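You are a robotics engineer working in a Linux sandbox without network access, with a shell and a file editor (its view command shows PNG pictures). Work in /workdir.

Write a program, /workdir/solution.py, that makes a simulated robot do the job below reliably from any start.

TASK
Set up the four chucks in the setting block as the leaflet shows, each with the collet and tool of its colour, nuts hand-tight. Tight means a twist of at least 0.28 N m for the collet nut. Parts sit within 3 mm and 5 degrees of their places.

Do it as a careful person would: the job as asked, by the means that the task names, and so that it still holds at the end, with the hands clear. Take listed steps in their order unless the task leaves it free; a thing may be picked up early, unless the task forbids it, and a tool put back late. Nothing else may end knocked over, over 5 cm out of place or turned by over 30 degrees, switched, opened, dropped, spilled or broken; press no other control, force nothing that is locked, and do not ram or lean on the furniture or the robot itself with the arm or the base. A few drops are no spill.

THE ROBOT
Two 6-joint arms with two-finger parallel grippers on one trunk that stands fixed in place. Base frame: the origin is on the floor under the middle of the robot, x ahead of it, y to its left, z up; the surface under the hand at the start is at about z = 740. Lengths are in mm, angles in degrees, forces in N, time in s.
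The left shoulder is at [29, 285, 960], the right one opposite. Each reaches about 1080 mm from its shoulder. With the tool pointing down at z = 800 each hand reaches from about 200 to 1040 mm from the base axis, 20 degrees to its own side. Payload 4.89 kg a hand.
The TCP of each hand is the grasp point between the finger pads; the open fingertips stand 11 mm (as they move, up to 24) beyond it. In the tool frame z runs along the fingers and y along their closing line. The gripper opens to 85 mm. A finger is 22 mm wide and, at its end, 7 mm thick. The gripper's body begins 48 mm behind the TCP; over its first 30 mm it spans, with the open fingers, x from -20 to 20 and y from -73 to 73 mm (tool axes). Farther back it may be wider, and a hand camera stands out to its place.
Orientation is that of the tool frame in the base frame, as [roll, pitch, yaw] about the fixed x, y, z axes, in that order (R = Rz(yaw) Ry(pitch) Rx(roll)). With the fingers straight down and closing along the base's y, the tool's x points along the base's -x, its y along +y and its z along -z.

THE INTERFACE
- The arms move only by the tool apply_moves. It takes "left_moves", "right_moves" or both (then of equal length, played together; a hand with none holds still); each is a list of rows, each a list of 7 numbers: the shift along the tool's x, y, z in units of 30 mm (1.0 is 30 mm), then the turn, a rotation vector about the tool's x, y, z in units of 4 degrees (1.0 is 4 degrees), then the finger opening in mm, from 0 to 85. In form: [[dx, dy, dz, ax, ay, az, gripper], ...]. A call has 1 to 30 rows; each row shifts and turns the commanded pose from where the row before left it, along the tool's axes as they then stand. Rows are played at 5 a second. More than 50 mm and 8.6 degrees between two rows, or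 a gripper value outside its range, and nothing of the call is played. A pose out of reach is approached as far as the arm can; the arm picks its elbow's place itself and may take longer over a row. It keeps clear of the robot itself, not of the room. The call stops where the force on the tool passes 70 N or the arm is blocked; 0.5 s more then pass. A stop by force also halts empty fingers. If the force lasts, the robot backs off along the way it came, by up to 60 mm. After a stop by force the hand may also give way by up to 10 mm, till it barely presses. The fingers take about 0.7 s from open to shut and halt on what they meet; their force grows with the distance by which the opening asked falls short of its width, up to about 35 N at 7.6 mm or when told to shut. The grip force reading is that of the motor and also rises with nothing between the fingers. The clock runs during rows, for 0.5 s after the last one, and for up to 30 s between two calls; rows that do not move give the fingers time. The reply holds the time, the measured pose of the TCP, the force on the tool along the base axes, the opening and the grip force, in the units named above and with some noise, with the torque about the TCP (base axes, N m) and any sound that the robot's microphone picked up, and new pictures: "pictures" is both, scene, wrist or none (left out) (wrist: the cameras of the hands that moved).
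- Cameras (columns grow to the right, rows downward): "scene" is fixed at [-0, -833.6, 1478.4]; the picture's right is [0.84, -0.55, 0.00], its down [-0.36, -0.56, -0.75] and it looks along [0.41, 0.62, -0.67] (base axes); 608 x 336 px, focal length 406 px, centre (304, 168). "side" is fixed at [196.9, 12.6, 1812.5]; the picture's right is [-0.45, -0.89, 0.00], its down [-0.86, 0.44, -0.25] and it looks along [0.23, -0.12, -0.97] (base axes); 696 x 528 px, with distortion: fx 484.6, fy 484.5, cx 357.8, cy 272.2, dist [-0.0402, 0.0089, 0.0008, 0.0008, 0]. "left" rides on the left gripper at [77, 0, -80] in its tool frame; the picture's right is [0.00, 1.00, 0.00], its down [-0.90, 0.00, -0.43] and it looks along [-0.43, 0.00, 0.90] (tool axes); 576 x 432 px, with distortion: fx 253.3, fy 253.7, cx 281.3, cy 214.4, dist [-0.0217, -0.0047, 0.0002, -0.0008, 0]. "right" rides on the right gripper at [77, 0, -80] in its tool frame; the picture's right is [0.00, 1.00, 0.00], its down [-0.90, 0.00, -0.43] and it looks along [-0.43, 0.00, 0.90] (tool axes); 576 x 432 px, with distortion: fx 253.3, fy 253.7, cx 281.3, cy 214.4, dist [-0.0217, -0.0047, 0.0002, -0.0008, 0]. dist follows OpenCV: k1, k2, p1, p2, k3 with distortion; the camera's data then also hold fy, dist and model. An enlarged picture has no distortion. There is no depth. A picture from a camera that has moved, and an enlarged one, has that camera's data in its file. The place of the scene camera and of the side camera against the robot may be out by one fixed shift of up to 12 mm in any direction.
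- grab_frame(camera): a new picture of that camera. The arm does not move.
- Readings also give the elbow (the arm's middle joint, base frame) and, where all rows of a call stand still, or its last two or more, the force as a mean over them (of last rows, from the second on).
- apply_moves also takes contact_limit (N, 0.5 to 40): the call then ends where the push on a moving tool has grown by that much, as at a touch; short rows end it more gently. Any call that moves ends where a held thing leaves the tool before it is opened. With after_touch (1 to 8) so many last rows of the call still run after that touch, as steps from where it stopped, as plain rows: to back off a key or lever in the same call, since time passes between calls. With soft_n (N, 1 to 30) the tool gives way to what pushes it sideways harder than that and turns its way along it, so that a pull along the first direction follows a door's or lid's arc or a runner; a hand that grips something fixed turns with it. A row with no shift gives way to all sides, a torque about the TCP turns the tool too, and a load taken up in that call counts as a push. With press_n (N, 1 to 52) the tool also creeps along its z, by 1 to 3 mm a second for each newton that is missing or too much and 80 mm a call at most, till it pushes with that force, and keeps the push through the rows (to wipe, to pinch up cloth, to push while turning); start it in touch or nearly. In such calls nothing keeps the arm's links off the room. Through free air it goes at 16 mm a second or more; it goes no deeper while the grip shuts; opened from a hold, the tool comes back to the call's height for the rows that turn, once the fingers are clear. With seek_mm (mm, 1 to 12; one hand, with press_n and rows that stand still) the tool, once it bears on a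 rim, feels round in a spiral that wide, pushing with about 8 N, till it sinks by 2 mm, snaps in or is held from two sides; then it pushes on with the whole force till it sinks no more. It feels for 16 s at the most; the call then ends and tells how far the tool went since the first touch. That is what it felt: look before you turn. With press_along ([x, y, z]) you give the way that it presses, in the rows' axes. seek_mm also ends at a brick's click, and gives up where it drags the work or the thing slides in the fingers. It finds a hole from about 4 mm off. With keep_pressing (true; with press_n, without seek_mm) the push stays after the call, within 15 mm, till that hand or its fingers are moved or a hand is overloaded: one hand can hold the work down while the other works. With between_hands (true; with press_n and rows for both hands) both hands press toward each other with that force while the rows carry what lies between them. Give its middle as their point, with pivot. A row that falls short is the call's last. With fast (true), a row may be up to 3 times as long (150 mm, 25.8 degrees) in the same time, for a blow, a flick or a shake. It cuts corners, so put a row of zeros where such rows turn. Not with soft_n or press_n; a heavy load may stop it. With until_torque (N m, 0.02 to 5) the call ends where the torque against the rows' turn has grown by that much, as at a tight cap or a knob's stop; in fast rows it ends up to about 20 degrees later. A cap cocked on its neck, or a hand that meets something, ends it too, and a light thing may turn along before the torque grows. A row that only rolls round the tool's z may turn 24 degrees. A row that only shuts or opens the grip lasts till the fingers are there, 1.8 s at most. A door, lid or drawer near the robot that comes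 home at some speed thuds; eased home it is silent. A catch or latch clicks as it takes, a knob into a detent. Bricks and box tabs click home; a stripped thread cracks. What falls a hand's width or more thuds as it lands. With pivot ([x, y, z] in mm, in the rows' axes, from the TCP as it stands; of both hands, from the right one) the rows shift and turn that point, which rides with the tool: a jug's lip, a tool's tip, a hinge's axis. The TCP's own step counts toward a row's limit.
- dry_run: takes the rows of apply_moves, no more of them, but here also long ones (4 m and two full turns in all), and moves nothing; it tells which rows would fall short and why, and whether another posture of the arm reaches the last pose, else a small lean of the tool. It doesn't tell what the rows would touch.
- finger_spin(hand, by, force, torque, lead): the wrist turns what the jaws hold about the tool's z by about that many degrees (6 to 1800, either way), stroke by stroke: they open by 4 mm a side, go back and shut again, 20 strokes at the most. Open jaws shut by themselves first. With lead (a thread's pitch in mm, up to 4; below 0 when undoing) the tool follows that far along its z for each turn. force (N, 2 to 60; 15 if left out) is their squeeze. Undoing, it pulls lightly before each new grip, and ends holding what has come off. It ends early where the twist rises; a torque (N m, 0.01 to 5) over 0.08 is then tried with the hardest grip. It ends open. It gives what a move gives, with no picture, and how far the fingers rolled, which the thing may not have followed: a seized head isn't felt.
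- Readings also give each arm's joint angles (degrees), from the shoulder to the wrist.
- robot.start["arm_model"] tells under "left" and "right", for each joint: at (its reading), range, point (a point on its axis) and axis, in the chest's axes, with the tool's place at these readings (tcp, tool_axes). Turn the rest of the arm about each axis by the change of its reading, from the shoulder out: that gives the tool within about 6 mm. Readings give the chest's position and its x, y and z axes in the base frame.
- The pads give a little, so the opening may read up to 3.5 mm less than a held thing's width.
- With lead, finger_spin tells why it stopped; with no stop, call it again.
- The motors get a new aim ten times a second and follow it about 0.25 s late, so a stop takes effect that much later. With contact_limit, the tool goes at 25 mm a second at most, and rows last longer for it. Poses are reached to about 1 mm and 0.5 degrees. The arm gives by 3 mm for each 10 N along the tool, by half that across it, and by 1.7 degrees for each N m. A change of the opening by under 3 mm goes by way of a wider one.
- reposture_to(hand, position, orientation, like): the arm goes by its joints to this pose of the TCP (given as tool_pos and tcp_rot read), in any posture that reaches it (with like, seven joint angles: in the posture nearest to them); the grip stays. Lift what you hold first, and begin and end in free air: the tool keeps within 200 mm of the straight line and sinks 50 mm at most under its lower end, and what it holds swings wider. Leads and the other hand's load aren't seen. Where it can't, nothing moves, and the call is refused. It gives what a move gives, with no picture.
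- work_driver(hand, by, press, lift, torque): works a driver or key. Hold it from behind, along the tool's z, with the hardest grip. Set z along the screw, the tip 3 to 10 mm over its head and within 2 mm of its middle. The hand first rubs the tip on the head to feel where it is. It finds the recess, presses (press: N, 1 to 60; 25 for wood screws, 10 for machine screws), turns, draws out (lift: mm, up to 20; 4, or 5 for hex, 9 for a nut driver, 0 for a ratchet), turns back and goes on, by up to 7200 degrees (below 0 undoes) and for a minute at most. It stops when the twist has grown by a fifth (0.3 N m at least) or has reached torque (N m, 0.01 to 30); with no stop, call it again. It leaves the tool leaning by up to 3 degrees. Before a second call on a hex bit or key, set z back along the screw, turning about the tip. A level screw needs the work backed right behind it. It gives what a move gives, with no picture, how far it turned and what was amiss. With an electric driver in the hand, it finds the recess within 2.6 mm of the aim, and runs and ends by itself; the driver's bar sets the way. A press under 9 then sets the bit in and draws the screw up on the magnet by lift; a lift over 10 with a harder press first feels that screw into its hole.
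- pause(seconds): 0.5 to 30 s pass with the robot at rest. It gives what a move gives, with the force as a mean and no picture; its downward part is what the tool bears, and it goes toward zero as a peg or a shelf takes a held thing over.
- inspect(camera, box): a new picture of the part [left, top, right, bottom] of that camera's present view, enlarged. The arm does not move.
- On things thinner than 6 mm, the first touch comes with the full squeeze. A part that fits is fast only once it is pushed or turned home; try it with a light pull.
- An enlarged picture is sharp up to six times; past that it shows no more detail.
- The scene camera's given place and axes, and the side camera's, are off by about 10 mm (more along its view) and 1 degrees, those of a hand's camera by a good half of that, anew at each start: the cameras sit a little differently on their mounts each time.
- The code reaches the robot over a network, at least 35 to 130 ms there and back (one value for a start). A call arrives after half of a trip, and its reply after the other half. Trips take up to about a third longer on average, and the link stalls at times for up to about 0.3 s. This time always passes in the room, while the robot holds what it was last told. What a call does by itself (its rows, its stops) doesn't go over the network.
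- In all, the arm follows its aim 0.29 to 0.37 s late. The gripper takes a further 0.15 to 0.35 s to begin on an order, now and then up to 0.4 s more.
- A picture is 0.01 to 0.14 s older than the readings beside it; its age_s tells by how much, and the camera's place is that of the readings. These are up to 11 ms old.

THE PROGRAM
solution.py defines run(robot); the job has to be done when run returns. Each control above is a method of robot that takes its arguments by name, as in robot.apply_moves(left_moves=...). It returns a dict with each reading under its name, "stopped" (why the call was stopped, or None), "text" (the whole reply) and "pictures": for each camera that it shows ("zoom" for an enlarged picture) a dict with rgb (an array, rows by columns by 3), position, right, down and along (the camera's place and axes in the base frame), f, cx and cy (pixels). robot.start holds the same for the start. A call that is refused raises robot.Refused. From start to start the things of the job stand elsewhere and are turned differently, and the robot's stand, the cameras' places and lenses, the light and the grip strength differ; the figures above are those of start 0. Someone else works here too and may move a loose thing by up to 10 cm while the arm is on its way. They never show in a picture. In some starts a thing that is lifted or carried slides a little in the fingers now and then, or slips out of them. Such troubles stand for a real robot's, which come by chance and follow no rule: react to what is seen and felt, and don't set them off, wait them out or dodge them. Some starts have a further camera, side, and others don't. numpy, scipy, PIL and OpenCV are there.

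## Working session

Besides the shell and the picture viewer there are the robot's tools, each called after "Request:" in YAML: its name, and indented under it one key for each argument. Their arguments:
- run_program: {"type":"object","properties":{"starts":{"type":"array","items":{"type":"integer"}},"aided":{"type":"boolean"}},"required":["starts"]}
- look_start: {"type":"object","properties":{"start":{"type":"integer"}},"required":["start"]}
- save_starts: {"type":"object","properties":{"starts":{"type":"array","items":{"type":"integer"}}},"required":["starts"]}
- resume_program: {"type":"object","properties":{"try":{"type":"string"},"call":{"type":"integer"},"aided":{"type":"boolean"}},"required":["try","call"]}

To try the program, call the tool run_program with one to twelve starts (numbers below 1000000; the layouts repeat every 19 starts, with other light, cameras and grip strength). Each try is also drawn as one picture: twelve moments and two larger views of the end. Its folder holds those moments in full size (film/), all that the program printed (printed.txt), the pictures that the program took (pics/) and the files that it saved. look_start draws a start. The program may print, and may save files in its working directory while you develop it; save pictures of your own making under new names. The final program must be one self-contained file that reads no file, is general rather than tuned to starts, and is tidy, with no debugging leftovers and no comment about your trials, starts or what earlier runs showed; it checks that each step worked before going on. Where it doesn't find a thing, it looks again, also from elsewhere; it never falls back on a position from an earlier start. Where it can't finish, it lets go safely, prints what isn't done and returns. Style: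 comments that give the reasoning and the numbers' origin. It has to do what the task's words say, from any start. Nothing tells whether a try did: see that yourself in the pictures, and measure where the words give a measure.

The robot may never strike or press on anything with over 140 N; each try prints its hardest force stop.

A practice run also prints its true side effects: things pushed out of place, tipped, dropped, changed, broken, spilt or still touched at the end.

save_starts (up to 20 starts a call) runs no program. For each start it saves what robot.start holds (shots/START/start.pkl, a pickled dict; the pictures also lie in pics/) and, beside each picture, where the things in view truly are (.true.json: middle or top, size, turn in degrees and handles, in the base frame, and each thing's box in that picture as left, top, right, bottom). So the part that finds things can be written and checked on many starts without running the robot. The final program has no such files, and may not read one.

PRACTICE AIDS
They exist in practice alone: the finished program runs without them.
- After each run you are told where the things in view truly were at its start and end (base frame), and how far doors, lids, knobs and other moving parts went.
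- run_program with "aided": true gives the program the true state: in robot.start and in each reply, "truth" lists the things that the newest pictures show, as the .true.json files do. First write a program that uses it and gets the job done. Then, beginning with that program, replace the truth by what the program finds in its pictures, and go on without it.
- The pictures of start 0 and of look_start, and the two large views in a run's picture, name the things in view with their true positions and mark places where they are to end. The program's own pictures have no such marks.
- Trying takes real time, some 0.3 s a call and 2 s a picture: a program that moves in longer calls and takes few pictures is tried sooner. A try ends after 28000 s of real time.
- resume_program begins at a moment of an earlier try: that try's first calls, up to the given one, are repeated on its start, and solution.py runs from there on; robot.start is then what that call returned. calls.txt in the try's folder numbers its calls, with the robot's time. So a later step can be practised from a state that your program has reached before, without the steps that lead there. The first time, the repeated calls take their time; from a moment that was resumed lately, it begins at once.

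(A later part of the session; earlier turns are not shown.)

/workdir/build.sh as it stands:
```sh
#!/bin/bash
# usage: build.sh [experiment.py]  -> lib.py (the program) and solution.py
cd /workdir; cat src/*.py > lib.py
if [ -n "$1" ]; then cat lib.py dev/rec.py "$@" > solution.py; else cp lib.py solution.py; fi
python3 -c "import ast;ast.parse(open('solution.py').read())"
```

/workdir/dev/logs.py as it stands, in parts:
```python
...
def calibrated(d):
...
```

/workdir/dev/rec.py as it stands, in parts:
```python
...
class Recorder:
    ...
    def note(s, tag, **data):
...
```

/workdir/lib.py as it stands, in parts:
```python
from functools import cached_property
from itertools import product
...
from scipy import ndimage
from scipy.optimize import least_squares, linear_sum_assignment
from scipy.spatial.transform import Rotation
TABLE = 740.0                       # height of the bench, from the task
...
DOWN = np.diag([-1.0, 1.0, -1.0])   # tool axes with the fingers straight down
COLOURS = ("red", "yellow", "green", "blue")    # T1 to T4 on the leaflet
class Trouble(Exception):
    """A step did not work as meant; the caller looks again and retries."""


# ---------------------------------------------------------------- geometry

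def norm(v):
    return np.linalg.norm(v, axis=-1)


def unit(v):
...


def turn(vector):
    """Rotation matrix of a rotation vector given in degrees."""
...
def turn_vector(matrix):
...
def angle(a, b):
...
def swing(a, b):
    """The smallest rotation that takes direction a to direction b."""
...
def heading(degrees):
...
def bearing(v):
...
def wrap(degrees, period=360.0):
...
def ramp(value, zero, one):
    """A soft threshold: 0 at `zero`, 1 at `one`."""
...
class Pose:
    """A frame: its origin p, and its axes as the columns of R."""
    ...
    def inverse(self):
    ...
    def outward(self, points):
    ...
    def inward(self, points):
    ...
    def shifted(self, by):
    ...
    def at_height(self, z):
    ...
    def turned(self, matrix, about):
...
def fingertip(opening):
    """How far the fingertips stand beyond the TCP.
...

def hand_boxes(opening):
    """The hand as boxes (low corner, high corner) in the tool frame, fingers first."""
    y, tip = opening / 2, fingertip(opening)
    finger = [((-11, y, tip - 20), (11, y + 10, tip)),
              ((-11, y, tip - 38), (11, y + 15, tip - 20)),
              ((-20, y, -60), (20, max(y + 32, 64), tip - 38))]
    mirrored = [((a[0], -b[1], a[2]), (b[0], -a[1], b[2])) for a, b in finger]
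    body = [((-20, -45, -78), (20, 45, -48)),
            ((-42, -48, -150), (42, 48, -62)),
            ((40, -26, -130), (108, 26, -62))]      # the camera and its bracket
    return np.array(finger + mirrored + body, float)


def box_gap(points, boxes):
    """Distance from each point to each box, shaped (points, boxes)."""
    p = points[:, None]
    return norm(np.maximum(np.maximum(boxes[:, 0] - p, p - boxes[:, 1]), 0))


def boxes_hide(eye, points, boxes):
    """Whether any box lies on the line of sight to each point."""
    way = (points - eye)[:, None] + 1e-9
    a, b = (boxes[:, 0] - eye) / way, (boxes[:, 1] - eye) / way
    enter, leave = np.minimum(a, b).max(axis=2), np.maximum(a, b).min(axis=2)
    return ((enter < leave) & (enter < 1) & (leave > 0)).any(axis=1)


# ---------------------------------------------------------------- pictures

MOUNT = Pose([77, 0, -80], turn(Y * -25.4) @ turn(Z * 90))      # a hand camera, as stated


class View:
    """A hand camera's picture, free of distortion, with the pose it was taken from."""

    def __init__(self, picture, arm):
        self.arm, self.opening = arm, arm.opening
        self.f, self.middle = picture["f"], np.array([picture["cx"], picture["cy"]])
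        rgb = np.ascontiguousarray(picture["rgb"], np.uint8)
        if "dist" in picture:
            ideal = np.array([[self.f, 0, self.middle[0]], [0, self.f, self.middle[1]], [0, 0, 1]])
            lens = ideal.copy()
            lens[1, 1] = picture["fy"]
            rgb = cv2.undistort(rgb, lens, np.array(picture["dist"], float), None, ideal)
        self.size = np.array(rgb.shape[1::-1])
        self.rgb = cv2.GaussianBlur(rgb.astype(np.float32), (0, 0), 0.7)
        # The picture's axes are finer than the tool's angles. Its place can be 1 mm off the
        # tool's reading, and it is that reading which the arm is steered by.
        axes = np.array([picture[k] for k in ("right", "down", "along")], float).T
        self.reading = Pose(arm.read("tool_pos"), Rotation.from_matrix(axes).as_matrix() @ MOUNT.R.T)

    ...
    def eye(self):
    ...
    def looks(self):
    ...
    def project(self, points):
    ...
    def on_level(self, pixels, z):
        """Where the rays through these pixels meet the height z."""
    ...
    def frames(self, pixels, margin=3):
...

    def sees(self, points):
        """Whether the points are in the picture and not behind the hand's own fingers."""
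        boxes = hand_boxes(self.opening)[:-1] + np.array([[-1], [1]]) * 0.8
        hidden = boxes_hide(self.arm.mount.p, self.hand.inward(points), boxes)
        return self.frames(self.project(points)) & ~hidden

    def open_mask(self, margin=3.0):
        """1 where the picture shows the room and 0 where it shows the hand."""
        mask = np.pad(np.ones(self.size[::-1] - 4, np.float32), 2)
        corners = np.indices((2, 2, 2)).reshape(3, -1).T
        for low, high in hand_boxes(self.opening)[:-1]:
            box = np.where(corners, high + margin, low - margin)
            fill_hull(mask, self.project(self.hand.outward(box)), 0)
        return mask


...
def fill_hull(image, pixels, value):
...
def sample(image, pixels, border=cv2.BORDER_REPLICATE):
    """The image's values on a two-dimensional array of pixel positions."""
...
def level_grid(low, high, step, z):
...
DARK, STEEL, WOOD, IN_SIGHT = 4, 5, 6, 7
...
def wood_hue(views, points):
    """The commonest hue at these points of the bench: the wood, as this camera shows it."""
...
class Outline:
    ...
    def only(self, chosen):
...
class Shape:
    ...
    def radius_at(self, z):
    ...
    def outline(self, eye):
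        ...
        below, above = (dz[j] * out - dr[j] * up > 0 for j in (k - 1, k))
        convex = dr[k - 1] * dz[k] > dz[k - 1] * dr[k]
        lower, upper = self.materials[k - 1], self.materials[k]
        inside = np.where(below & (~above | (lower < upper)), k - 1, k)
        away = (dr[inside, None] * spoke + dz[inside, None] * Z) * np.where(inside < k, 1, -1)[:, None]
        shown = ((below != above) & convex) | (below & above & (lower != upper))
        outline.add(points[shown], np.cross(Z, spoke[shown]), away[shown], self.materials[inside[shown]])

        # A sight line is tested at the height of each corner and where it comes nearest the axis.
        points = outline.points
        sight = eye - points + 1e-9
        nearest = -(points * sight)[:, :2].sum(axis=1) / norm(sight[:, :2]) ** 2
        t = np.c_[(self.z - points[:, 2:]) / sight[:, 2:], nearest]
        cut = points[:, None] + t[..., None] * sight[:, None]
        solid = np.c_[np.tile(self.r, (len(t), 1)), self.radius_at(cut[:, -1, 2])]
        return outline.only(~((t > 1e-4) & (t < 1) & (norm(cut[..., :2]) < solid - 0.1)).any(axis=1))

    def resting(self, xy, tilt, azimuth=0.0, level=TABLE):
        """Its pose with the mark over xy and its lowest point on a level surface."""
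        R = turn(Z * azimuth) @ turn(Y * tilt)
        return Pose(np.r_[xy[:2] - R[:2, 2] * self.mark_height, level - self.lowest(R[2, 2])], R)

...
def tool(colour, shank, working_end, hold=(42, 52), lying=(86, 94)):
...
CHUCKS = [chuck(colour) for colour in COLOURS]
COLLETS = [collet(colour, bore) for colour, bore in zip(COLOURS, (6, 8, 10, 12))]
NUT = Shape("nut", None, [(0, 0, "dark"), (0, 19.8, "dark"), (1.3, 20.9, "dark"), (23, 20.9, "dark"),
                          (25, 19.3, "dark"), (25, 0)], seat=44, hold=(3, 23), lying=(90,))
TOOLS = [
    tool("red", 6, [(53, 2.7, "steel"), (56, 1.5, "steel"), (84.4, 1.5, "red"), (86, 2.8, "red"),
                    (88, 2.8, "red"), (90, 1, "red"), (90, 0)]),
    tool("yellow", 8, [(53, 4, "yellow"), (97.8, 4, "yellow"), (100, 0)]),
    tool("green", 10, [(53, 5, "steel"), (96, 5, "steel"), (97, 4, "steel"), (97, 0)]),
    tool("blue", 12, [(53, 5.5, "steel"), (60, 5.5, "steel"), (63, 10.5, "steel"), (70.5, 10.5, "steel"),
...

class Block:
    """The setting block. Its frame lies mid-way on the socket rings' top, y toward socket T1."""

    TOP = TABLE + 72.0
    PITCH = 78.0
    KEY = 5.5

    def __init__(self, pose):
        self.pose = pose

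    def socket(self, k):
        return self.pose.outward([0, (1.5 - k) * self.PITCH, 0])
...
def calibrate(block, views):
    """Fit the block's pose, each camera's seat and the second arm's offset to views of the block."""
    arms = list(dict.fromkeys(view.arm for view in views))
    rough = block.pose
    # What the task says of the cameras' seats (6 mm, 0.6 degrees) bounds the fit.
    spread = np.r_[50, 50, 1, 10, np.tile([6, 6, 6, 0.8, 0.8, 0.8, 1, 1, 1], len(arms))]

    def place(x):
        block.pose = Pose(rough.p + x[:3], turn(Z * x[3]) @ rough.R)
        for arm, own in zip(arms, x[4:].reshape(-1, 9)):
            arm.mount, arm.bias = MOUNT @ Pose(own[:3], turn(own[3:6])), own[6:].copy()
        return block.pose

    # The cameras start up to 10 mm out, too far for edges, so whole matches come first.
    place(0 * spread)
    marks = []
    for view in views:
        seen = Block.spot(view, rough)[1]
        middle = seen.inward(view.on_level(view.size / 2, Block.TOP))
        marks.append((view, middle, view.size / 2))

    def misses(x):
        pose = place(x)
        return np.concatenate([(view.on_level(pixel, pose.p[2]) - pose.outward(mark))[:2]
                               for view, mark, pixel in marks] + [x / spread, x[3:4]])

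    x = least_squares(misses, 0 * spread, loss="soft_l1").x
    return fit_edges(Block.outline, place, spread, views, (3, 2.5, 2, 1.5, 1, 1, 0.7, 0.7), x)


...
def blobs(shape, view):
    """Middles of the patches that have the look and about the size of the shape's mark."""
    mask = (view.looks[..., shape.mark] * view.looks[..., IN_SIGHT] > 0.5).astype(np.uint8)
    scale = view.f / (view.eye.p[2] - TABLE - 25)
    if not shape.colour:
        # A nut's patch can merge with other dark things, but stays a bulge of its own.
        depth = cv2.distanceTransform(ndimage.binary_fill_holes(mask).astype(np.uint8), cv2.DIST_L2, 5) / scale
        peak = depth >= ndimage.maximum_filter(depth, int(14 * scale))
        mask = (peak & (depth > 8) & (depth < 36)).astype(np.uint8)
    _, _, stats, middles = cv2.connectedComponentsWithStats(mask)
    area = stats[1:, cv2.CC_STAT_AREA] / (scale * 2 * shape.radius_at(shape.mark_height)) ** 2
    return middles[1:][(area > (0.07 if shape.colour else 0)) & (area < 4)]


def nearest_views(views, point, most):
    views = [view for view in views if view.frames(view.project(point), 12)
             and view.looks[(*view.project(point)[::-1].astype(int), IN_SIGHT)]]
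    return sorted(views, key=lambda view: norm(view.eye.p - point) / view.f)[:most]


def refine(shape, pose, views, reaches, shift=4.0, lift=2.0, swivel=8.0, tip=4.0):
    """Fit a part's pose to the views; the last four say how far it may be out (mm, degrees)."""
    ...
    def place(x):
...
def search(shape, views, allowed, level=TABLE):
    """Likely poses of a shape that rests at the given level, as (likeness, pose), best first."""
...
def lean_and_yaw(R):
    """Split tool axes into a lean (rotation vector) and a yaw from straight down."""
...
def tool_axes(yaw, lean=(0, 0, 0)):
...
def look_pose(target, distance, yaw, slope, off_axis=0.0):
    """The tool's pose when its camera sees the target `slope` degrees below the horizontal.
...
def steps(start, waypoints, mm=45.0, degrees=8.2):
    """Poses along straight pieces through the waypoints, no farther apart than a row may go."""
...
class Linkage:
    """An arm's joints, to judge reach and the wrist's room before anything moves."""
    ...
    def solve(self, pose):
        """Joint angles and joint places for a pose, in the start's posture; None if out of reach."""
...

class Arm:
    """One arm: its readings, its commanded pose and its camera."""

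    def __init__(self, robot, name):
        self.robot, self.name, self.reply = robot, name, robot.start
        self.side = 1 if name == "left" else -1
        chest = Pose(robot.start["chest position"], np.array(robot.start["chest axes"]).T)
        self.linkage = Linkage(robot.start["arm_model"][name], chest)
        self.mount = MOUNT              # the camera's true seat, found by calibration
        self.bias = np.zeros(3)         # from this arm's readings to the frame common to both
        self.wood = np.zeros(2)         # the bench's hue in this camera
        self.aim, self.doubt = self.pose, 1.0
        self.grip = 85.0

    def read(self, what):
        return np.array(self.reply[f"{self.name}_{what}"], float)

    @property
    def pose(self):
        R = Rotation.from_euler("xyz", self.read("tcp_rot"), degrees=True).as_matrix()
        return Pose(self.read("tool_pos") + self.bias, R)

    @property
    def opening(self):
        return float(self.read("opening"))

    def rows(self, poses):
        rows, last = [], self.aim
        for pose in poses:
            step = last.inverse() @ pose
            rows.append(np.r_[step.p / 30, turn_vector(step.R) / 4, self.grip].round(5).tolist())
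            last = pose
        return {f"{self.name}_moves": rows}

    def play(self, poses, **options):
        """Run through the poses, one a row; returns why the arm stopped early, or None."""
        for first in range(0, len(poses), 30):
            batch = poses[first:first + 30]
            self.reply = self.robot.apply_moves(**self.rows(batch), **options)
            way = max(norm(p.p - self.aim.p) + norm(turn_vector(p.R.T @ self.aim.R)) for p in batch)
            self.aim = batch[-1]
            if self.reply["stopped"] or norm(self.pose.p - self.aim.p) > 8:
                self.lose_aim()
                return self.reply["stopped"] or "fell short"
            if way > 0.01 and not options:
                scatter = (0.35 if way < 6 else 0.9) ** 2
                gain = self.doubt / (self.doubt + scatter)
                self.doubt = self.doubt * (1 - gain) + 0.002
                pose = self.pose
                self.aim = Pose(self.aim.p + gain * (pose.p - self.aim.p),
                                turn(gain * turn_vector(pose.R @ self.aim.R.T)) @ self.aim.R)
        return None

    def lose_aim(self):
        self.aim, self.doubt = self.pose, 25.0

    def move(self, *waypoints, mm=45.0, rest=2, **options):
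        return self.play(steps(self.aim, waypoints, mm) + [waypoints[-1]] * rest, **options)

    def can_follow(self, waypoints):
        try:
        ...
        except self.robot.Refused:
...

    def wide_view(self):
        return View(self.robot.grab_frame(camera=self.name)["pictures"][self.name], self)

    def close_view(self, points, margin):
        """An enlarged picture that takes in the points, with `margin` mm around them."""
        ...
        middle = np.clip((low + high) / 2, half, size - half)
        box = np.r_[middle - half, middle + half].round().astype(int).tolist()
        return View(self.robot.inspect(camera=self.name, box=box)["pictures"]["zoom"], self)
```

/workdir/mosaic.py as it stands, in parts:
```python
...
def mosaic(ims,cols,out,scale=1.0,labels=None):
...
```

```bash
cd /workdir && python3 - <<'EOF'
s=open('src/42_search.py').read()
a=s.index("    _, _, stats, middles"); b=s.index("def nearest_views")
s=s[:a]+'''    _, labels, stats, middles = cv2.connectedComponentsWithStats(mask)
    area = stats[:, cv2.CC_STAT_AREA] / (scale * 2 * shape.radius_at(shape.mark_height)) ** 2
    fits = (area > (0.07 if shape.colour else 0)) & (area < 5) & (norm(stats[:, 2:4]) < 100 * scale)
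    # A patch that runs out of sight may be the plug of a long cable.
    fits[labels[ndimage.minimum_filter(view.looks[..., IN_SIGHT], 3) == 0]] = False
    return middles[fits]


'''+s[b:]
open('src/42_search.py','w').write(s)
EOF
cat > src/44_terrain.py <<'EOF'


# ---------------------------------------------------------------- what is in the way

class Part:
    """A part of the job and where it was last seen."""

    def __init__(self, shape, pose):
        self.shape, self.pose = shape, pose

    @property
    def mark(self):
        return self.pose.outward(Z * self.shape.mark_height)

    def gap(self, points):
        """Distance from the points to the part, taken as a stack of discs; 30 mm at most."""
        q = self.pose.inward(points)
        gap = np.full(q.shape[:-1], 30.0)
        near = norm(q - Z * q[..., 2:].clip(0, self.shape.length)) < self.shape.radius + 30
        z = np.linspace(0, self.shape.length - 0.1, 24)
        beside = np.maximum(norm(q[near, :2])[:, None] - self.shape.radius_at(z + 0.05), 0)
        gap[near] = np.hypot(beside, q[near, 2:] - z).min(axis=1, initial=30)
        return gap


class Terrain:
    """An upper bound for the height of the fixtures: space is free where wood was seen through it."""

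    STEP = 4.0

    def __init__(self, block, views, parts):
        self.block = block
        # The area is the bench as far as the survey shows it; the leaflets are 265 mm tall.
        self.low = np.r_[block.pose.p[:2] - (400, 680), TABLE]
        ground = level_grid(self.low, block.pose.p + (300, 680, 0), self.STEP, TABLE)
        levels = np.arange(0, 280, self.STEP)
        wood = [view.looks[..., WOOD] * view.looks[..., IN_SIGHT] for view in views]
        bare = np.any([sample(seen, view.project(ground), cv2.BORDER_CONSTANT) > 0.5
                       for view, seen in zip(views, wood)], axis=0)
        self.front = ground[np.argmax(bare.mean(axis=1) > 0.6), 0, 0]       # the bench's near edge
        free = np.zeros((len(levels), *bare.shape), bool)
        for view, seen in zip(views, wood):
            pixels = np.dstack(np.meshgrid(*map(np.arange, view.size)))
            floor = (view.on_level(pixels, TABLE)[..., 0] < self.front + 10) * view.looks[..., IN_SIGHT]
            seen = cv2.erode(np.maximum(seen, floor), np.ones((3, 3)))
            lens = np.array([[view.f, 0, view.middle[0]], [0, view.f, view.middle[1]], Z]) @ view.eye.R.T
            for k, z in enumerate(levels):
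                plane = lens @ np.array([Y * self.STEP, X * self.STEP, self.low + Z * z - view.eye.p]).T
                free[k] |= cv2.warpPerspective(seen, plane, bare.shape[::-1],
                                               flags=cv2.WARP_INVERSE_MAP | cv2.INTER_LINEAR) > 0.5
        free[-1] = True
        height = levels[free.argmax(axis=0)]
        # The block and the parts have exact models, so their rough hulls are taken out.
        x, y, _ = np.moveaxis(block.pose.inward(ground), 2, 0)
        height[(ground[..., 0] < self.front + 10) | ((abs(x) < 46) & (abs(y) < 176))] = 0
        for part in parts:
            for z in np.arange(0.5, part.shape.length, 3):
                spot = (part.pose.outward(Z * z) - self.low)[1::-1] / self.STEP
                cv2.circle(height, spot.round().astype(int).tolist(),
                           round((part.shape.radius_at(z) + 8) / self.STEP), 0, -1)
        # Little wood shows behind the block, but the leaflet there leans away by over 20 degrees.
        height = np.where((x > 35) & (abs(y) < 176), np.minimum(height, 2.4 * (x - 35)), height)
        self.height = ndimage.grey_closing(height, 5)       # wood also shows through the rack's holes
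        self.distance = ndimage.distance_transform_edt(levels >= self.height[..., None]).astype(np.float32)

    def gap(self, points):
        """Distance from the points to the nearest fixture."""
        cells = np.moveaxis((points - self.low) / self.STEP, -1, 0)
        rough = ndimage.map_coordinates(self.distance, cells, order=1, cval=50) * self.STEP
        return np.minimum(rough, self.block.gap(points))
EOF
./build.sh; cat > dev/t_ter.py <<'EOF'
import sys;sys.path.insert(0,'dev')
from logs import *
from lib import *
from mosaic import mosaic
import time
ims=[]
for s in (2,17,3,16):
  r=calibrated(f'runs/006_start{s}')
  allowed=lambda p:(abs(p-r.block.pose.p)[:,:2]<(310,600)).all(1)
  parts=[Part(sh,p) for sh in CHUCKS+COLLETS+TOOLS+[NUT] for _,p in search(sh,r.sv,allowed)[:1 if sh.colour else 4]]
  t=time.time();T=Terrain(r.block,r.sv,parts);print(time.time()-t,T.front-r.block.pose.p[0],parts[9].pose.p-r.block.pose.p)
  im=cv2.applyColorMap((np.sqrt(T.height/280)*255).astype('u1'),cv2.COLORMAP_TURBO)
  ims.append(cv2.resize(im[::-1,::-1],None,fx=2.6,fy=2.6,interpolation=cv2.INTER_NEAREST))
ims[0][:20,:280*2]=cv2.applyColorMap((np.sqrt(np.arange(560)[None]/560)*255).astype('u1'),cv2.COLORMAP_TURBO);ims[0][:26,:560:100]=255
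mosaic(ims,2,'v/a.png',1)
EOF
python3 dev/t_ter.py
```

```text
0.8193309307098389 -292.0 [ -90.62 -296.64  -68.72]
0.8384406566619873 -292.0 [ -90.63 -296.73  -68.57]
0.820624589920044 -288.0 [ -90.5  -296.94  -68.56]
0.9365112781524658 -288.0 [ -90.55 -296.73  -68.74]
```

View /workdir/v/a.png

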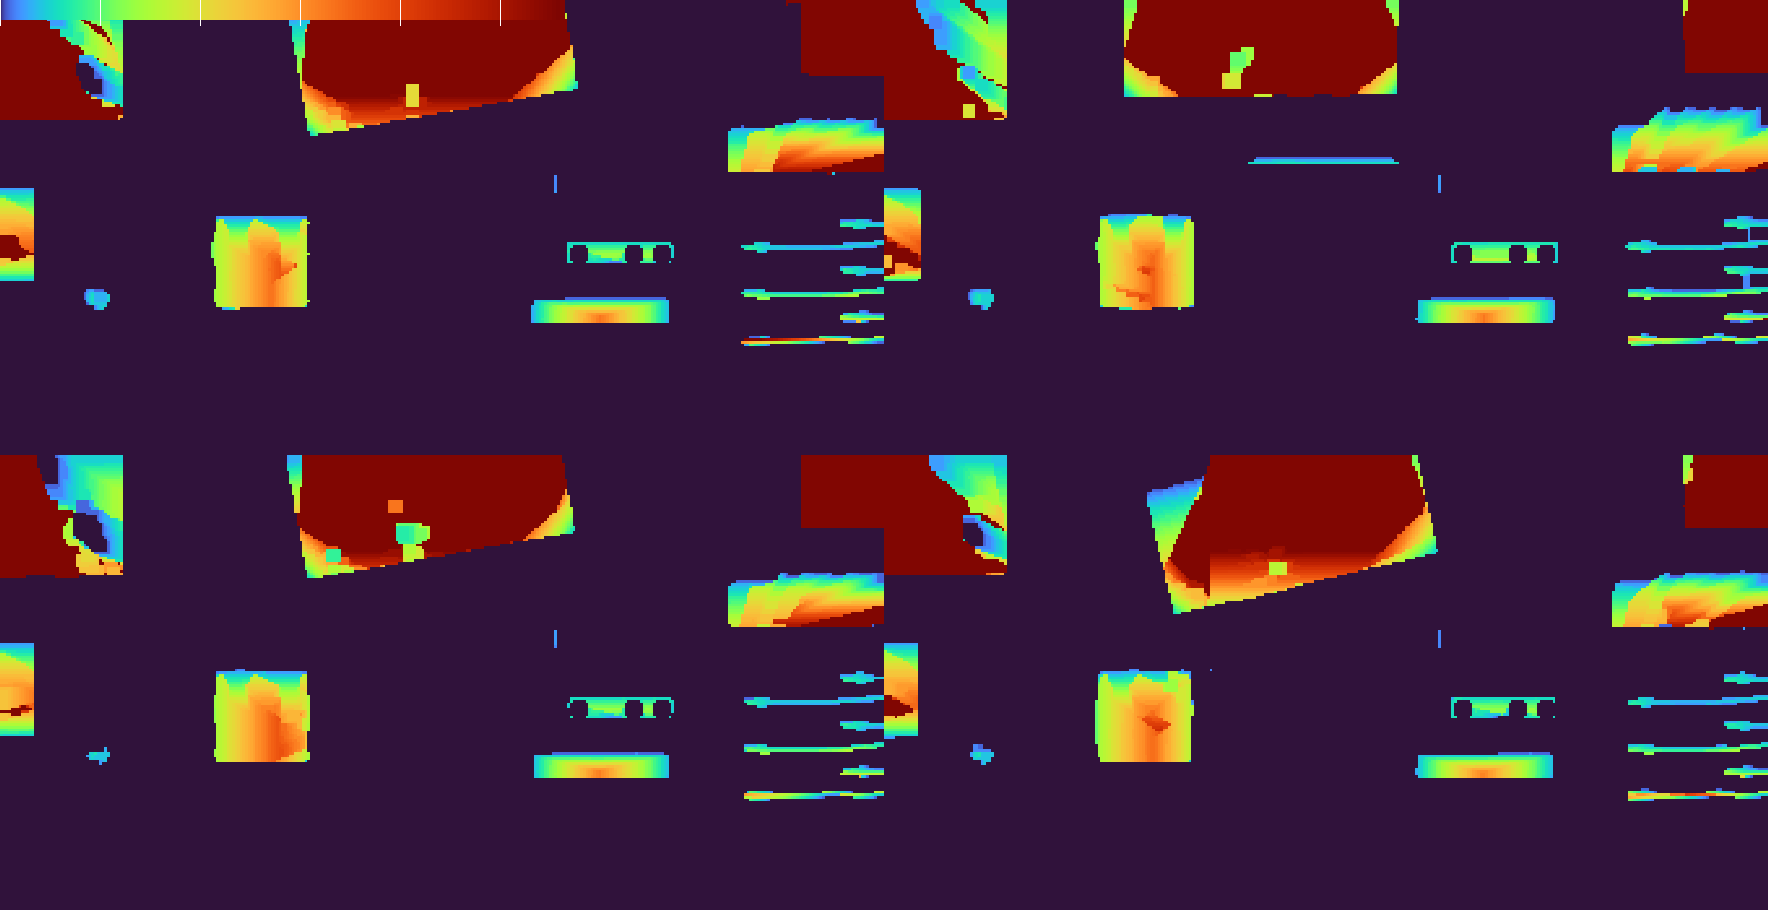

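```bash
cd /workdir && python3 - <<'EOF'
import re
# ---- view
s=open('src/20_view.py').read()
a=s.index("def hand_boxes"); b=s.index("# ---------------------------------------------------------------- pictures")
s=s[:a]+'''def hand_boxes(opening):
    """The hand as boxes (low corner, high corner) in the tool frame, measured in pictures of it."""
    y, tip = opening / 2, fingertip(opening)
    finger = [((-11, y, tip - 38), (11, y + 7.5, tip)),                 # pad
              ((-9, y + 7.5, tip - 42), (9, y + 15, tip - 5)),          # its back
              ((-20, y, -60), (20, y + 16, tip - 40)),                  # inner link
              ((-14, y + 16, -85), (14, max(y + 34, 60), tip - 43))]    # outer link
    mirrored = [((a[0], -b[1], a[2]), (b[0], -a[1], b[2])) for a, b in finger]
    body = [((-20, -68, -100), (20, 68, -55)),
            ((-42, -48, -230), (42, 48, -62)),
            ((40, -26, -130), (108, 26, -62))]                          # the camera and its bracket
    return np.array(finger + mirrored + body, float)


@cache
def hand_points(opening):
    """Points on the hand's surface, denser on the fingers."""
    points = []
    for low, high in hand_boxes(opening):
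        counts = np.ceil((high - low) / (7.5 if high[2] > 0 else 16)).astype(int)
        grid = np.indices(counts + 1).reshape(3, -1).T / counts
        points.append(low + (high - low) * grid[(grid % 1 == 0).any(axis=1)])
    return np.vstack(points)


class Boxes:
    """A solid made of boxes that share one frame."""

    def __init__(self, pose, boxes):
        self.pose, self.boxes = pose, np.array(boxes, float)

    def gap(self, points):
        p = self.pose.inward(points)[..., None, :]
        return norm(np.maximum(np.maximum(self.boxes[:, 0] - p, p - self.boxes[:, 1]), 0)).min(axis=-1)

    def hides(self, eye, points):
        eye = self.pose.inward(eye)
        sight = (self.pose.inward(points) - eye)[:, None] + 1e-9
        a, b = (self.boxes[:, 0] - eye) / sight, (self.boxes[:, 1] - eye) / sight
        enter, leave = np.minimum(a, b).max(axis=2), np.maximum(a, b).min(axis=2)
        return ((enter < leave) & (enter < 1) & (leave > 0)).any(axis=1)


'''+s[b:]
a=s.index("    def sees(self"); b=s.index("    def open_mask")
s=s[:a]+'''    def sees(self, points):
        """Whether the points are in the picture, behind neither the fingers nor a screen."""
        seen = self.frames(self.project(points))
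        for screen in [Boxes(self.hand, hand_boxes(self.opening)[:-2] + [[-0.8], [0.8]])] + self.screens:
            seen &= ~screen.hides(self.eye.p, points)
        return seen

    def behind(self, screens):
        """The same view, knowing of further things that stand in the way."""
        view = copy(self)
        view.screens = self.screens + screens
        return view

'''+s[b:]
s=s.replace("self.arm, self.opening = arm, arm.opening","self.arm, self.opening, self.screens = arm, arm.opening, []").replace("in hand_boxes(self.opening)[:-1]","in hand_boxes(self.opening)[:-2]")
open('src/20_view.py','w').write(s)
s=open('src/10_base.py').read()
s=s.replace("from functools import cached_property","from copy import copy\nfrom functools import cache, cached_property").replace(", linear_sum_assignment","")
open('src/10_base.py','w').write(s)
# ---- shapes
s=open('src/35_shapes.py').read()
a=s.index("        # A sight line is tested"); b=s.index("    def resting")
s=s[:a].rstrip()+'''
        return outline.only(~self.hides(eye, outline.points))

    def hides(self, eye, points):
        """Test each sight line at the height of every corner and where it comes nearest the axis."""
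        sight = eye - points + 1e-9
        nearest = -(points * sight)[:, :2].sum(axis=1) / norm(sight[:, :2]) ** 2
        t = np.c_[(self.z - points[:, 2:]) / sight[:, 2:], nearest]
        cut = points[:, None] + t[..., None] * sight[:, None]
        solid = np.c_[np.tile(self.r, (len(t), 1)), self.radius_at(cut[:, -1, 2])]
        return ((t > 1e-4) & (t < 1) & (norm(cut[..., :2]) < solid - 0.1)).any(axis=1)

    @cached_property
    def surface(self):
        z = np.linspace(0.1, self.length - 0.1, int(self.length / 4))[:, None, None]
        return (z * Z + self.radius_at(z) * heading(np.arange(0, 360, 30))).reshape(-1, 3)

'''+s[b:]
open('src/35_shapes.py','w').write(s)
# ---- block
s=open('src/40_block.py').read()
s=s.replace("class Block:","class Block(Boxes):").replace("""        self.pose = pose

    def socket""","""        body, foot_plate = ((-34, -156, -72), (34, 156, -3.3)), ((-38, -176, -72), (38, 176, -68))
        super().__init__(pose, (body, foot_plate))

    def socket""")
open('src/40_block.py','w').write(s)
# ---- terrain
s=open('src/44_terrain.py').read()
s=s.replace('''    def gap(self, points):
        """Distance from the points to the part''','''    @property
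    def surface(self):
        return self.pose.outward(self.shape.surface)

    def hides(self, eye, points):
        return self.shape.hides(self.pose.inward(eye), self.pose.inward(points))

    def gap(self, points):
        """Distance from the points to the part''')
a=s.index("        for part in parts:\n            for z in")
s=s[:a]+'''        for part in parts:
            fill_hull(height, self.cells_under(part.surface, 7), 0)
        height = ndimage.grey_closing(height, 5)        # wood also shows through the rack's holes
        labels, count = ndimage.label(height > 0)
        for k in range(1, count + 1):
            patch = labels == k
            tall = np.argwhere(patch & (height == levels[-1]))
            if len(tall) > 300:         # a leaflet, whose print may pass for wood here and there
                fill_hull(height, tall[:, ::-1], levels[-1])
            elif abs(y[patch]).max() < 600:
                # Racks are flat-topped: their hull is true at its eaves and only rises inward.
                height[patch] = np.percentile(height[patch], 30) + 4
        # No wood shows in front of the block's leaflet, but it leans back by over 20 degrees.
        behind = (x > 40) & (abs(y) < 330)
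        ramped = 2.5 * self.STEP * np.cumsum(behind & (height > 0), axis=0) + 15
        self.height = np.where(behind, np.minimum(height, ramped), height)
        self.distance = ndimage.distance_transform_edt(levels >= self.height[..., None]).astype(np.float32)

    def cells_under(self, points, margin):
        wide = points[:, None] + margin * heading(np.arange(0, 360, 30))
        return (wide.reshape(-1, 3) - self.low)[:, 1::-1] / self.STEP

    def gap(self, points):
        """Distance from the points to the nearest fixture."""
        cells = np.moveaxis((points - self.low) / self.STEP, -1, 0)
        rough = ndimage.map_coordinates(self.distance, cells, order=1, cval=50) * self.STEP
        return np.minimum(rough, self.block.gap(points))

    def skyline(self, fixed, loose):
        """A function for the height to stay above in travel. Loose parts may have moved 10 cm."""
        sky = ndimage.grey_dilation(self.height, 9)
        block = self.block.pose.outward(list(product((-34, 34), (-156, 156), (Block.KEY,))))
        for points, margin in ([(block, 16)] + [(part.surface, 16) for part in fixed]
                               + [(part.surface, 110) for part in loose]):
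            layer = np.zeros_like(sky)
            fill_hull(layer, self.cells_under(points, margin), points[:, 2].max() - TABLE)
            sky = np.maximum(sky, layer)
        return lambda points: TABLE + ndimage.map_coordinates(
            sky, ((points - self.low) / self.STEP).T[:2], order=0, mode="nearest")
'''
open('src/44_terrain.py','w').write(s)
# ---- arm
s=open('src/50_arm.py').read()
a=s.index("class Arm:"); b=s.index("    def wide_view")
s=s[:a]+'''class Arm:
    """One arm: its readings, its commanded pose, its camera and what it holds."""

    def __init__(self, robot, name):
        self.robot, self.name, self.reply = robot, name, robot.start
        self.side = 1 if name == "left" else -1
        chest = Pose(robot.start["chest position"], np.array(robot.start["chest axes"]).T)
        self.linkage = Linkage(robot.start["arm_model"][name], chest)
        self.mount = MOUNT              # the camera's true seat, found by calibration
        self.bias = np.zeros(3)         # from this arm's readings to the frame common to both
        self.wood = np.zeros(2)         # the bench's hue in this camera
        self.aim, self.doubt = self.pose, 1.0       # the commanded pose and its variance
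        self.grip = 85
        self.held = None                # a Part whose pose is given in the tool frame

    def read(self, what):
        return np.array(self.reply[f"{self.name}_{what}"], float)

    @property
    def pose(self):
        R = Rotation.from_euler("xyz", self.read("tcp_rot"), degrees=True).as_matrix()
        return Pose(self.read("tool_pos") + self.bias, R)

    @property
    def opening(self):
        return float(self.read("opening"))

    @property
    def load(self):
        return Part(self.held.shape, self.pose @ self.held.pose)

    @property
    def body(self):
        """Points on the hand and on what it holds, in the tool frame."""
        points = hand_points(round(max(self.opening, self.grip)))
        return np.vstack([points, self.held.surface]) if self.held else points

    def rows(self, poses):
        rows, last = [], self.aim
        for pose in poses:
            step = last.inverse() @ pose
            rows.append(np.r_[step.p / 30, turn_vector(step.R) / 4, self.grip].round(5).tolist())
            last = pose
        return {f"{self.name}_moves": rows}

    def play(self, poses, **options):
        """Run through the poses, one a row; returns why the arm stopped early, or None."""
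        for first in range(0, len(poses), 30):
            batch = poses[first:first + 30]
            self.reply = self.robot.apply_moves(**self.rows(batch), **options)
            way, pose = norm(batch[-1].p - self.aim.p), self.pose
            self.aim = batch[-1]
            stopped = self.reply["stopped"]
            if not stopped and "press_n" not in options and norm(pose.p - self.aim.p) > 8:
                stopped = "fell short"
            if stopped or "press_n" in options:
                self.aim, self.doubt = pose, 4.0
            elif way > 30 and not options:
                # Rows add to the commanded pose, which each long move misses anew by about 0.9 mm.
                gain = self.doubt / (self.doubt + 0.9 ** 2)
                self.doubt = self.doubt * (1 - gain) + 0.002
                self.aim = Pose(self.aim.p + gain * (pose.p - self.aim.p),
                                turn(gain * turn_vector(pose.R @ self.aim.R.T)) @ self.aim.R)
            if self.held and ("left the tool" in (stopped or "") or self.opening < 2):
                lost, self.held = self.held, None
                raise Trouble(f"the {lost.shape.name} slipped out of the fingers")
            if stopped:
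                return stopped
        return None

    def move(self, goal, mm=40.0, **options):
        return self.play(steps(self.aim, [goal], mm) + [goal], **options)

    def feel_to(self, z, limit, mm=5.0):
        """Go straight down until the tool reads this height; returns whether it touched first."""
        goal = self.aim.shifted(Z * (z - self.pose.p[2]))
        return bool(self.play(steps(self.aim, [goal], mm), contact_limit=limit))

    def settle(self, goal, within=0.3):
        """Bring the reading itself to the goal: short moves hardly change the arm's small miss."""
        for _ in range(4):
            pose = self.pose
            if norm((goal.p - pose.p) * (1, 1, 0.4)) < within and norm(turn_vector(goal.R @ pose.R.T)) < 0.6:
                return
            if self.move(Pose(self.aim.p + goal.p - pose.p, goal.R), mm=8):
                raise Trouble("the hand met something")

    def set_grip(self, opening):
        self.grip = min(round(opening), 85)
        return self.play([self.aim] * 2)

    def let_go(self, opening):
        self.held = None
        self.set_grip(opening)

    def rolled(self, degrees, step, sink=0.0):
        """Poses that turn the upright hand about its own axis, anticlockwise seen from above."""
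        n = int(np.ceil(abs(degrees) / step)) or 1
        return [self.aim @ Pose(Z * sink * k / n, turn(Z * -degrees * k / n)) for k in range(1, n + 1)]

    def route(self, a, b, bow=0.0):
        """Poses from a to b, bowed out from the arm's base, with the yaw the wrist's stop allows."""
        leans = lean_and_yaw(a.R)[0], lean_and_yaw(b.R)[0]
        yaws = self.linkage.yaw(a), self.linkage.yaw(b)
        out = unit(((a.p + b.p) / 2 - self.linkage.points[0]) * (1, 1, 0))
        n = 1 + int(max(norm(b.p - a.p) / 38, np.hypot(yaws[1] - yaws[0], norm(leans[1] - leans[0])) / 7.8))
        return [Pose(a.p + (b.p - a.p) * t + out * bow * np.sin(np.pi * t),
                     tool_axes(yaws[0] * (1 - t) + yaws[1] * t, leans[0] * (1 - t) + leans[1] * t))
                for t in np.linspace(0, 1, n + 1)]

    def objection(self, poses):
        """Why the arm could not run through the poses; empty if it could."""
        try:
            reply = self.robot.dry_run(**self.rows(poses[::-1 - len(poses) // 30][::-1]))
        except self.robot.Refused as refusal:
            return str(refusal)
        return "" if "every row is in reach" in reply else reply["text"]

'''+s[b:]
a=s.index("    def wide_view"); b=s.index("    def close_view")
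s=s[:a]+'''    def view(self, box=None):
        if box is None:
            return View(self.robot.grab_frame(camera=self.name)["pictures"][self.name], self)
        return View(self.robot.inspect(camera=self.name, box=box)["pictures"]["zoom"], self)

'''+s[b:]
s=s[:s.index("        box = np.r_[middle - half")]+"        return self.view(np.r_[middle - half, middle + half].round().astype(int).tolist())\n"
open('src/50_arm.py','w').write(s)
EOF
cat > src/60_cell.py <<'EOF'


# ---------------------------------------------------------------- moving about and looking around

class Cell:
    """Both arms and all that is known of the bench."""

    def __init__(self, robot):
        self.arms = [Arm(robot, "right"), Arm(robot, "left")]
        self.block = self.terrain = None
        self.loose = []                         # parts seen on the bench
        self.stacks = [[] for _ in COLOURS]     # parts fitted in each socket, lowest first
        self.lookalikes = []                    # what proved to be no part when seen from near by

    def other(self, arm):
        return self.arms[arm is self.arms[0]]

    @property
    def fitted(self):
        return [part for stack in self.stacks for part in stack]

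    def clearance(self, points, parts):
        low, high = points.min(axis=0) - 120, points.max(axis=0) + 120
        near = [part for part in parts if ((part.mark > low) & (part.mark < high)).all()]
        return min(thing.gap(points).min() for thing in [self.terrain] + near)

    def skyline(self):
        if self.terrain:
            return self.terrain.skyline(self.fitted, self.loose)
        if not self.block:
            return lambda points: TABLE + 270       # nothing on the bench is taller than a leaflet
        # Unsurveyed, a standing chuck may be anywhere, and a leaflet anywhere behind the block.
        return lambda points: TABLE + np.clip(2.5 * (self.block.pose.inward(points)[:, 0] - 35), 120, 270)

    def safe_heights(self, arm, poses):
        sky, body = self.skyline(), arm.body
        return np.array([pose.p[2] + 14 + (sky(pose.outward(body)) - pose.outward(body)[:, 2]).max()
                         for pose in poses])

    def path(self, arm, goal, bow=0.0):
        """Up, across and down, no higher than needed, so that what slips does not fall far."""
        route = arm.route(arm.aim, goal, bow)
        z = np.maximum(ndimage.maximum_filter1d(self.safe_heights(arm, route), 3),
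                       [pose.p[2] for pose in route])
        z = np.minimum(np.maximum.accumulate(z), np.maximum.accumulate(z[::-1])[::-1])
        route = [pose.at_height(height) for pose, height in zip(route, z)]
        # The arm follows late and would cut the two corners, so it gets a row to catch up at each.
        corners = route[:1] * (z[0] > arm.aim.p[2] + 1).item(), route[-1:] * (z[-1] > goal.p[2] + 1).item()
        return steps(arm.aim, corners[0] * 2 + route[1:] + corners[1] + [goal] * 2)

    def travel(self, arm, goal):
        for bow in (0, 120):
            path = self.path(arm, goal, bow)
            objection = arm.objection(path)
            if "other arm" in objection:
                self.park(self.other(arm))
                objection = arm.objection(path)
            if not objection:
                if arm.play(path):
                    raise Trouble(f"the {arm.name} arm was stopped on its way")
                return
        raise OutOfReach(f"the {arm.name} arm finds no way to its goal")

    def reach_any(self, arm, goals):
        """Go to the first of the goals that the arm can reach; returns whether there was one."""
        for goal in goals:
            if norm(goal.p - arm.aim.p) < 4 and norm(turn_vector(goal.R @ arm.aim.R.T)) < 1:
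                return True
            if arm.linkage.solve(goal) and self.safe_heights(arm, [goal])[0] <= goal.p[2]:
                with suppress(OutOfReach):
                    self.travel(arm, goal)
                    return True
        return False

    def park(self, arm):
        """Out to the arm's own side, above everything on the bench."""
        for bow in (0, 120):
            path = self.path(arm, Pose([400, arm.side * 600, 1120], DOWN), bow)
            if not arm.objection(path):
                arm.play(path)
                return

    def look_at(self, arm, target, distance, yaw, slope, off_axis=0.0):
        """Point the camera at the target, leaning toward or from the arm's base if reach demands."""
        pose = look_pose(target, distance, yaw, slope, off_axis)
        hinge = unit(np.cross(target - arm.linkage.points[0], Z))
        return self.reach_any(arm, (pose.turned(turn(hinge * lean), target)
                                    for lean in (0, 10, -10, 20, -20, 30, -30)))

    def stand_by(self, arm):
        """Watch the block from aside. At 35 degrees to its row, no chuck hides the next."""
        target = self.block.pose.outward(Z * 70)
        return self.reach_any(arm, (look_pose(target, distance, -arm.side * yaw, slope)
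                                    for distance, yaw, slope in
                                    ((470, 55, 33), (400, 55, 36), (560, 57, 33), (520, 62, 42), (560, 75, 45))))

    def find_block(self):
        for arm in self.arms:
            self.park(self.other(arm))
            for x, y in product((620, 460, 820), (100, 380, -150)):
                target = np.array([x, arm.side * y, Block.TOP])
                # A hint from afar is followed by a look from near by; only the block matches over 0.68.
                for distance, enough in ((480, 0.45), (340, 0.68)):
                    if not self.look_at(arm, target, distance, 0, 82, 12):
                        break
                    score, pose = Block.spot(arm.view())
                    if score < enough:
                        break
                    target = pose.p
                else:
                    self.block = Block(pose)
                    return
        raise Trouble("the setting block is nowhere to be seen")

    def block_views(self, arm):
        """Views of the block from all round, which tell a camera's shift from its turn."""
        views, middle = [], self.block.pose.outward(Y * arm.side * Block.PITCH)
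        for distance, yaw, slope in ((300, 90, 70), (240, 45, 55), (300, 0, 85), (200, 0, 62),
                                     (240, -45, 55), (300, -90, 70)):
            if self.look_at(arm, middle, distance, yaw * arm.side, slope):
                views.append(arm.close_view([middle - Y * 40, middle + Y * 40], 38))
        if self.stand_by(arm):
            views.append(arm.close_view([self.block.socket(0), self.block.socket(3)], 30))
        return views

    def bench_views(self, arm):
        """Overlapping views of the arm's half of the bench, enlarged about twice to show collars."""
        views = []
        for x, y, yaw in ((-190, 80, 0), (-190, 250, 0), (-190, 420, 0), (20, 420, 90), (20, 250, 90), (20, 80, 90)):
            target = self.block.pose.outward([x, arm.side * y, TABLE - Block.TOP])
            if self.look_at(arm, target, 400, yaw * arm.side, 87, 13):
                views += [arm.view([left, 10, left + 336, 262]) for left in (10, 220)]
        return views

    def get_bearings(self):
        """Find the block, calibrate both cameras on it and take stock of the parts."""
        self.block = self.terrain = None
        self.find_block()
        bench, block = [], []
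        for arm in self.arms:
            bench += self.bench_views(arm)
            block += self.block_views(arm)
        if len(block) < 8 or calibrate(self.block, block) < 0.6:
            raise Trouble("the views of the block do not agree")
        ground = self.block.pose.outward(level_grid((-260, -450), (0, 450), 15, TABLE - Block.TOP))
        for arm in self.arms:
            arm.wood = wood_hue([view for view in bench if view.arm is arm], ground.reshape(-1, 3))
        self.take_stock(bench)

    def survey(self):
        views = []
        for arm in sorted(self.arms, key=lambda arm: arm.aim.p[2]):
            self.rise(arm)
            views += self.bench_views(arm)
            self.stand_by(arm)
        self.take_stock(views)

    def rise(self, arm):
        """Lift the empty hand clear of everything; its next move opens it wide, to free the view."""
        z = self.safe_heights(arm, [arm.aim])[0]
        if z > arm.aim.p[2]:
            arm.move(arm.aim.at_height(z), mm=25)
        arm.grip = 85

    def on_bench(self, points):
        x, y, _ = self.block.pose.inward(points).T
        return (abs(x) < 310) & (abs(y) < 640)

    def take_stock(self, views):
        """Find every part that is not fitted yet: on the bench, or else on top of a fixture."""
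        wanted = CHUCKS + COLLETS + TOOLS + [NUT] * 4
        for part in self.fitted:
            wanted.remove(part.shape)
        self.loose = []
        # Parts score 0.45 and more, nuts 0.7. Weak finds count last, and are checked from near by.
        found = []
        for levels, enough in (((0,), 0.5), ((12, 24, 45, 66), 0.38)):
            found += [(score - 0.2 * (shape is NUT), Part(shape, pose))
                      for shape in dict.fromkeys(wanted) for level in levels
                      for score, pose in search(shape, views, self.on_bench, TABLE + level)]
            for score, part in sorted(found, key=lambda item: -item[0]):
                taken = self.loose + self.fitted + [p for p in self.lookalikes if p.shape is part.shape]
                if score > enough and part.shape in wanted and all(
                        thing.gap(part.mark[None])[0] > 2 for thing in taken + [self.block]):
                    wanted.remove(part.shape)
                    self.loose.append(part)
        self.terrain = Terrain(self.block, views, self.loose)

    def examine(self, part):
        """Settle a part's pose from two near views at right angles."""
        arm = min(self.arms, key=lambda arm: norm(part.mark - arm.linkage.points[0]))
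        views = []
        for yaw in (-45, 45, 0, -90, 90):
            if len(views) < 2 and any(self.look_at(arm, part.mark, distance, yaw * arm.side, 66)
                                      for distance in (250, 340)):
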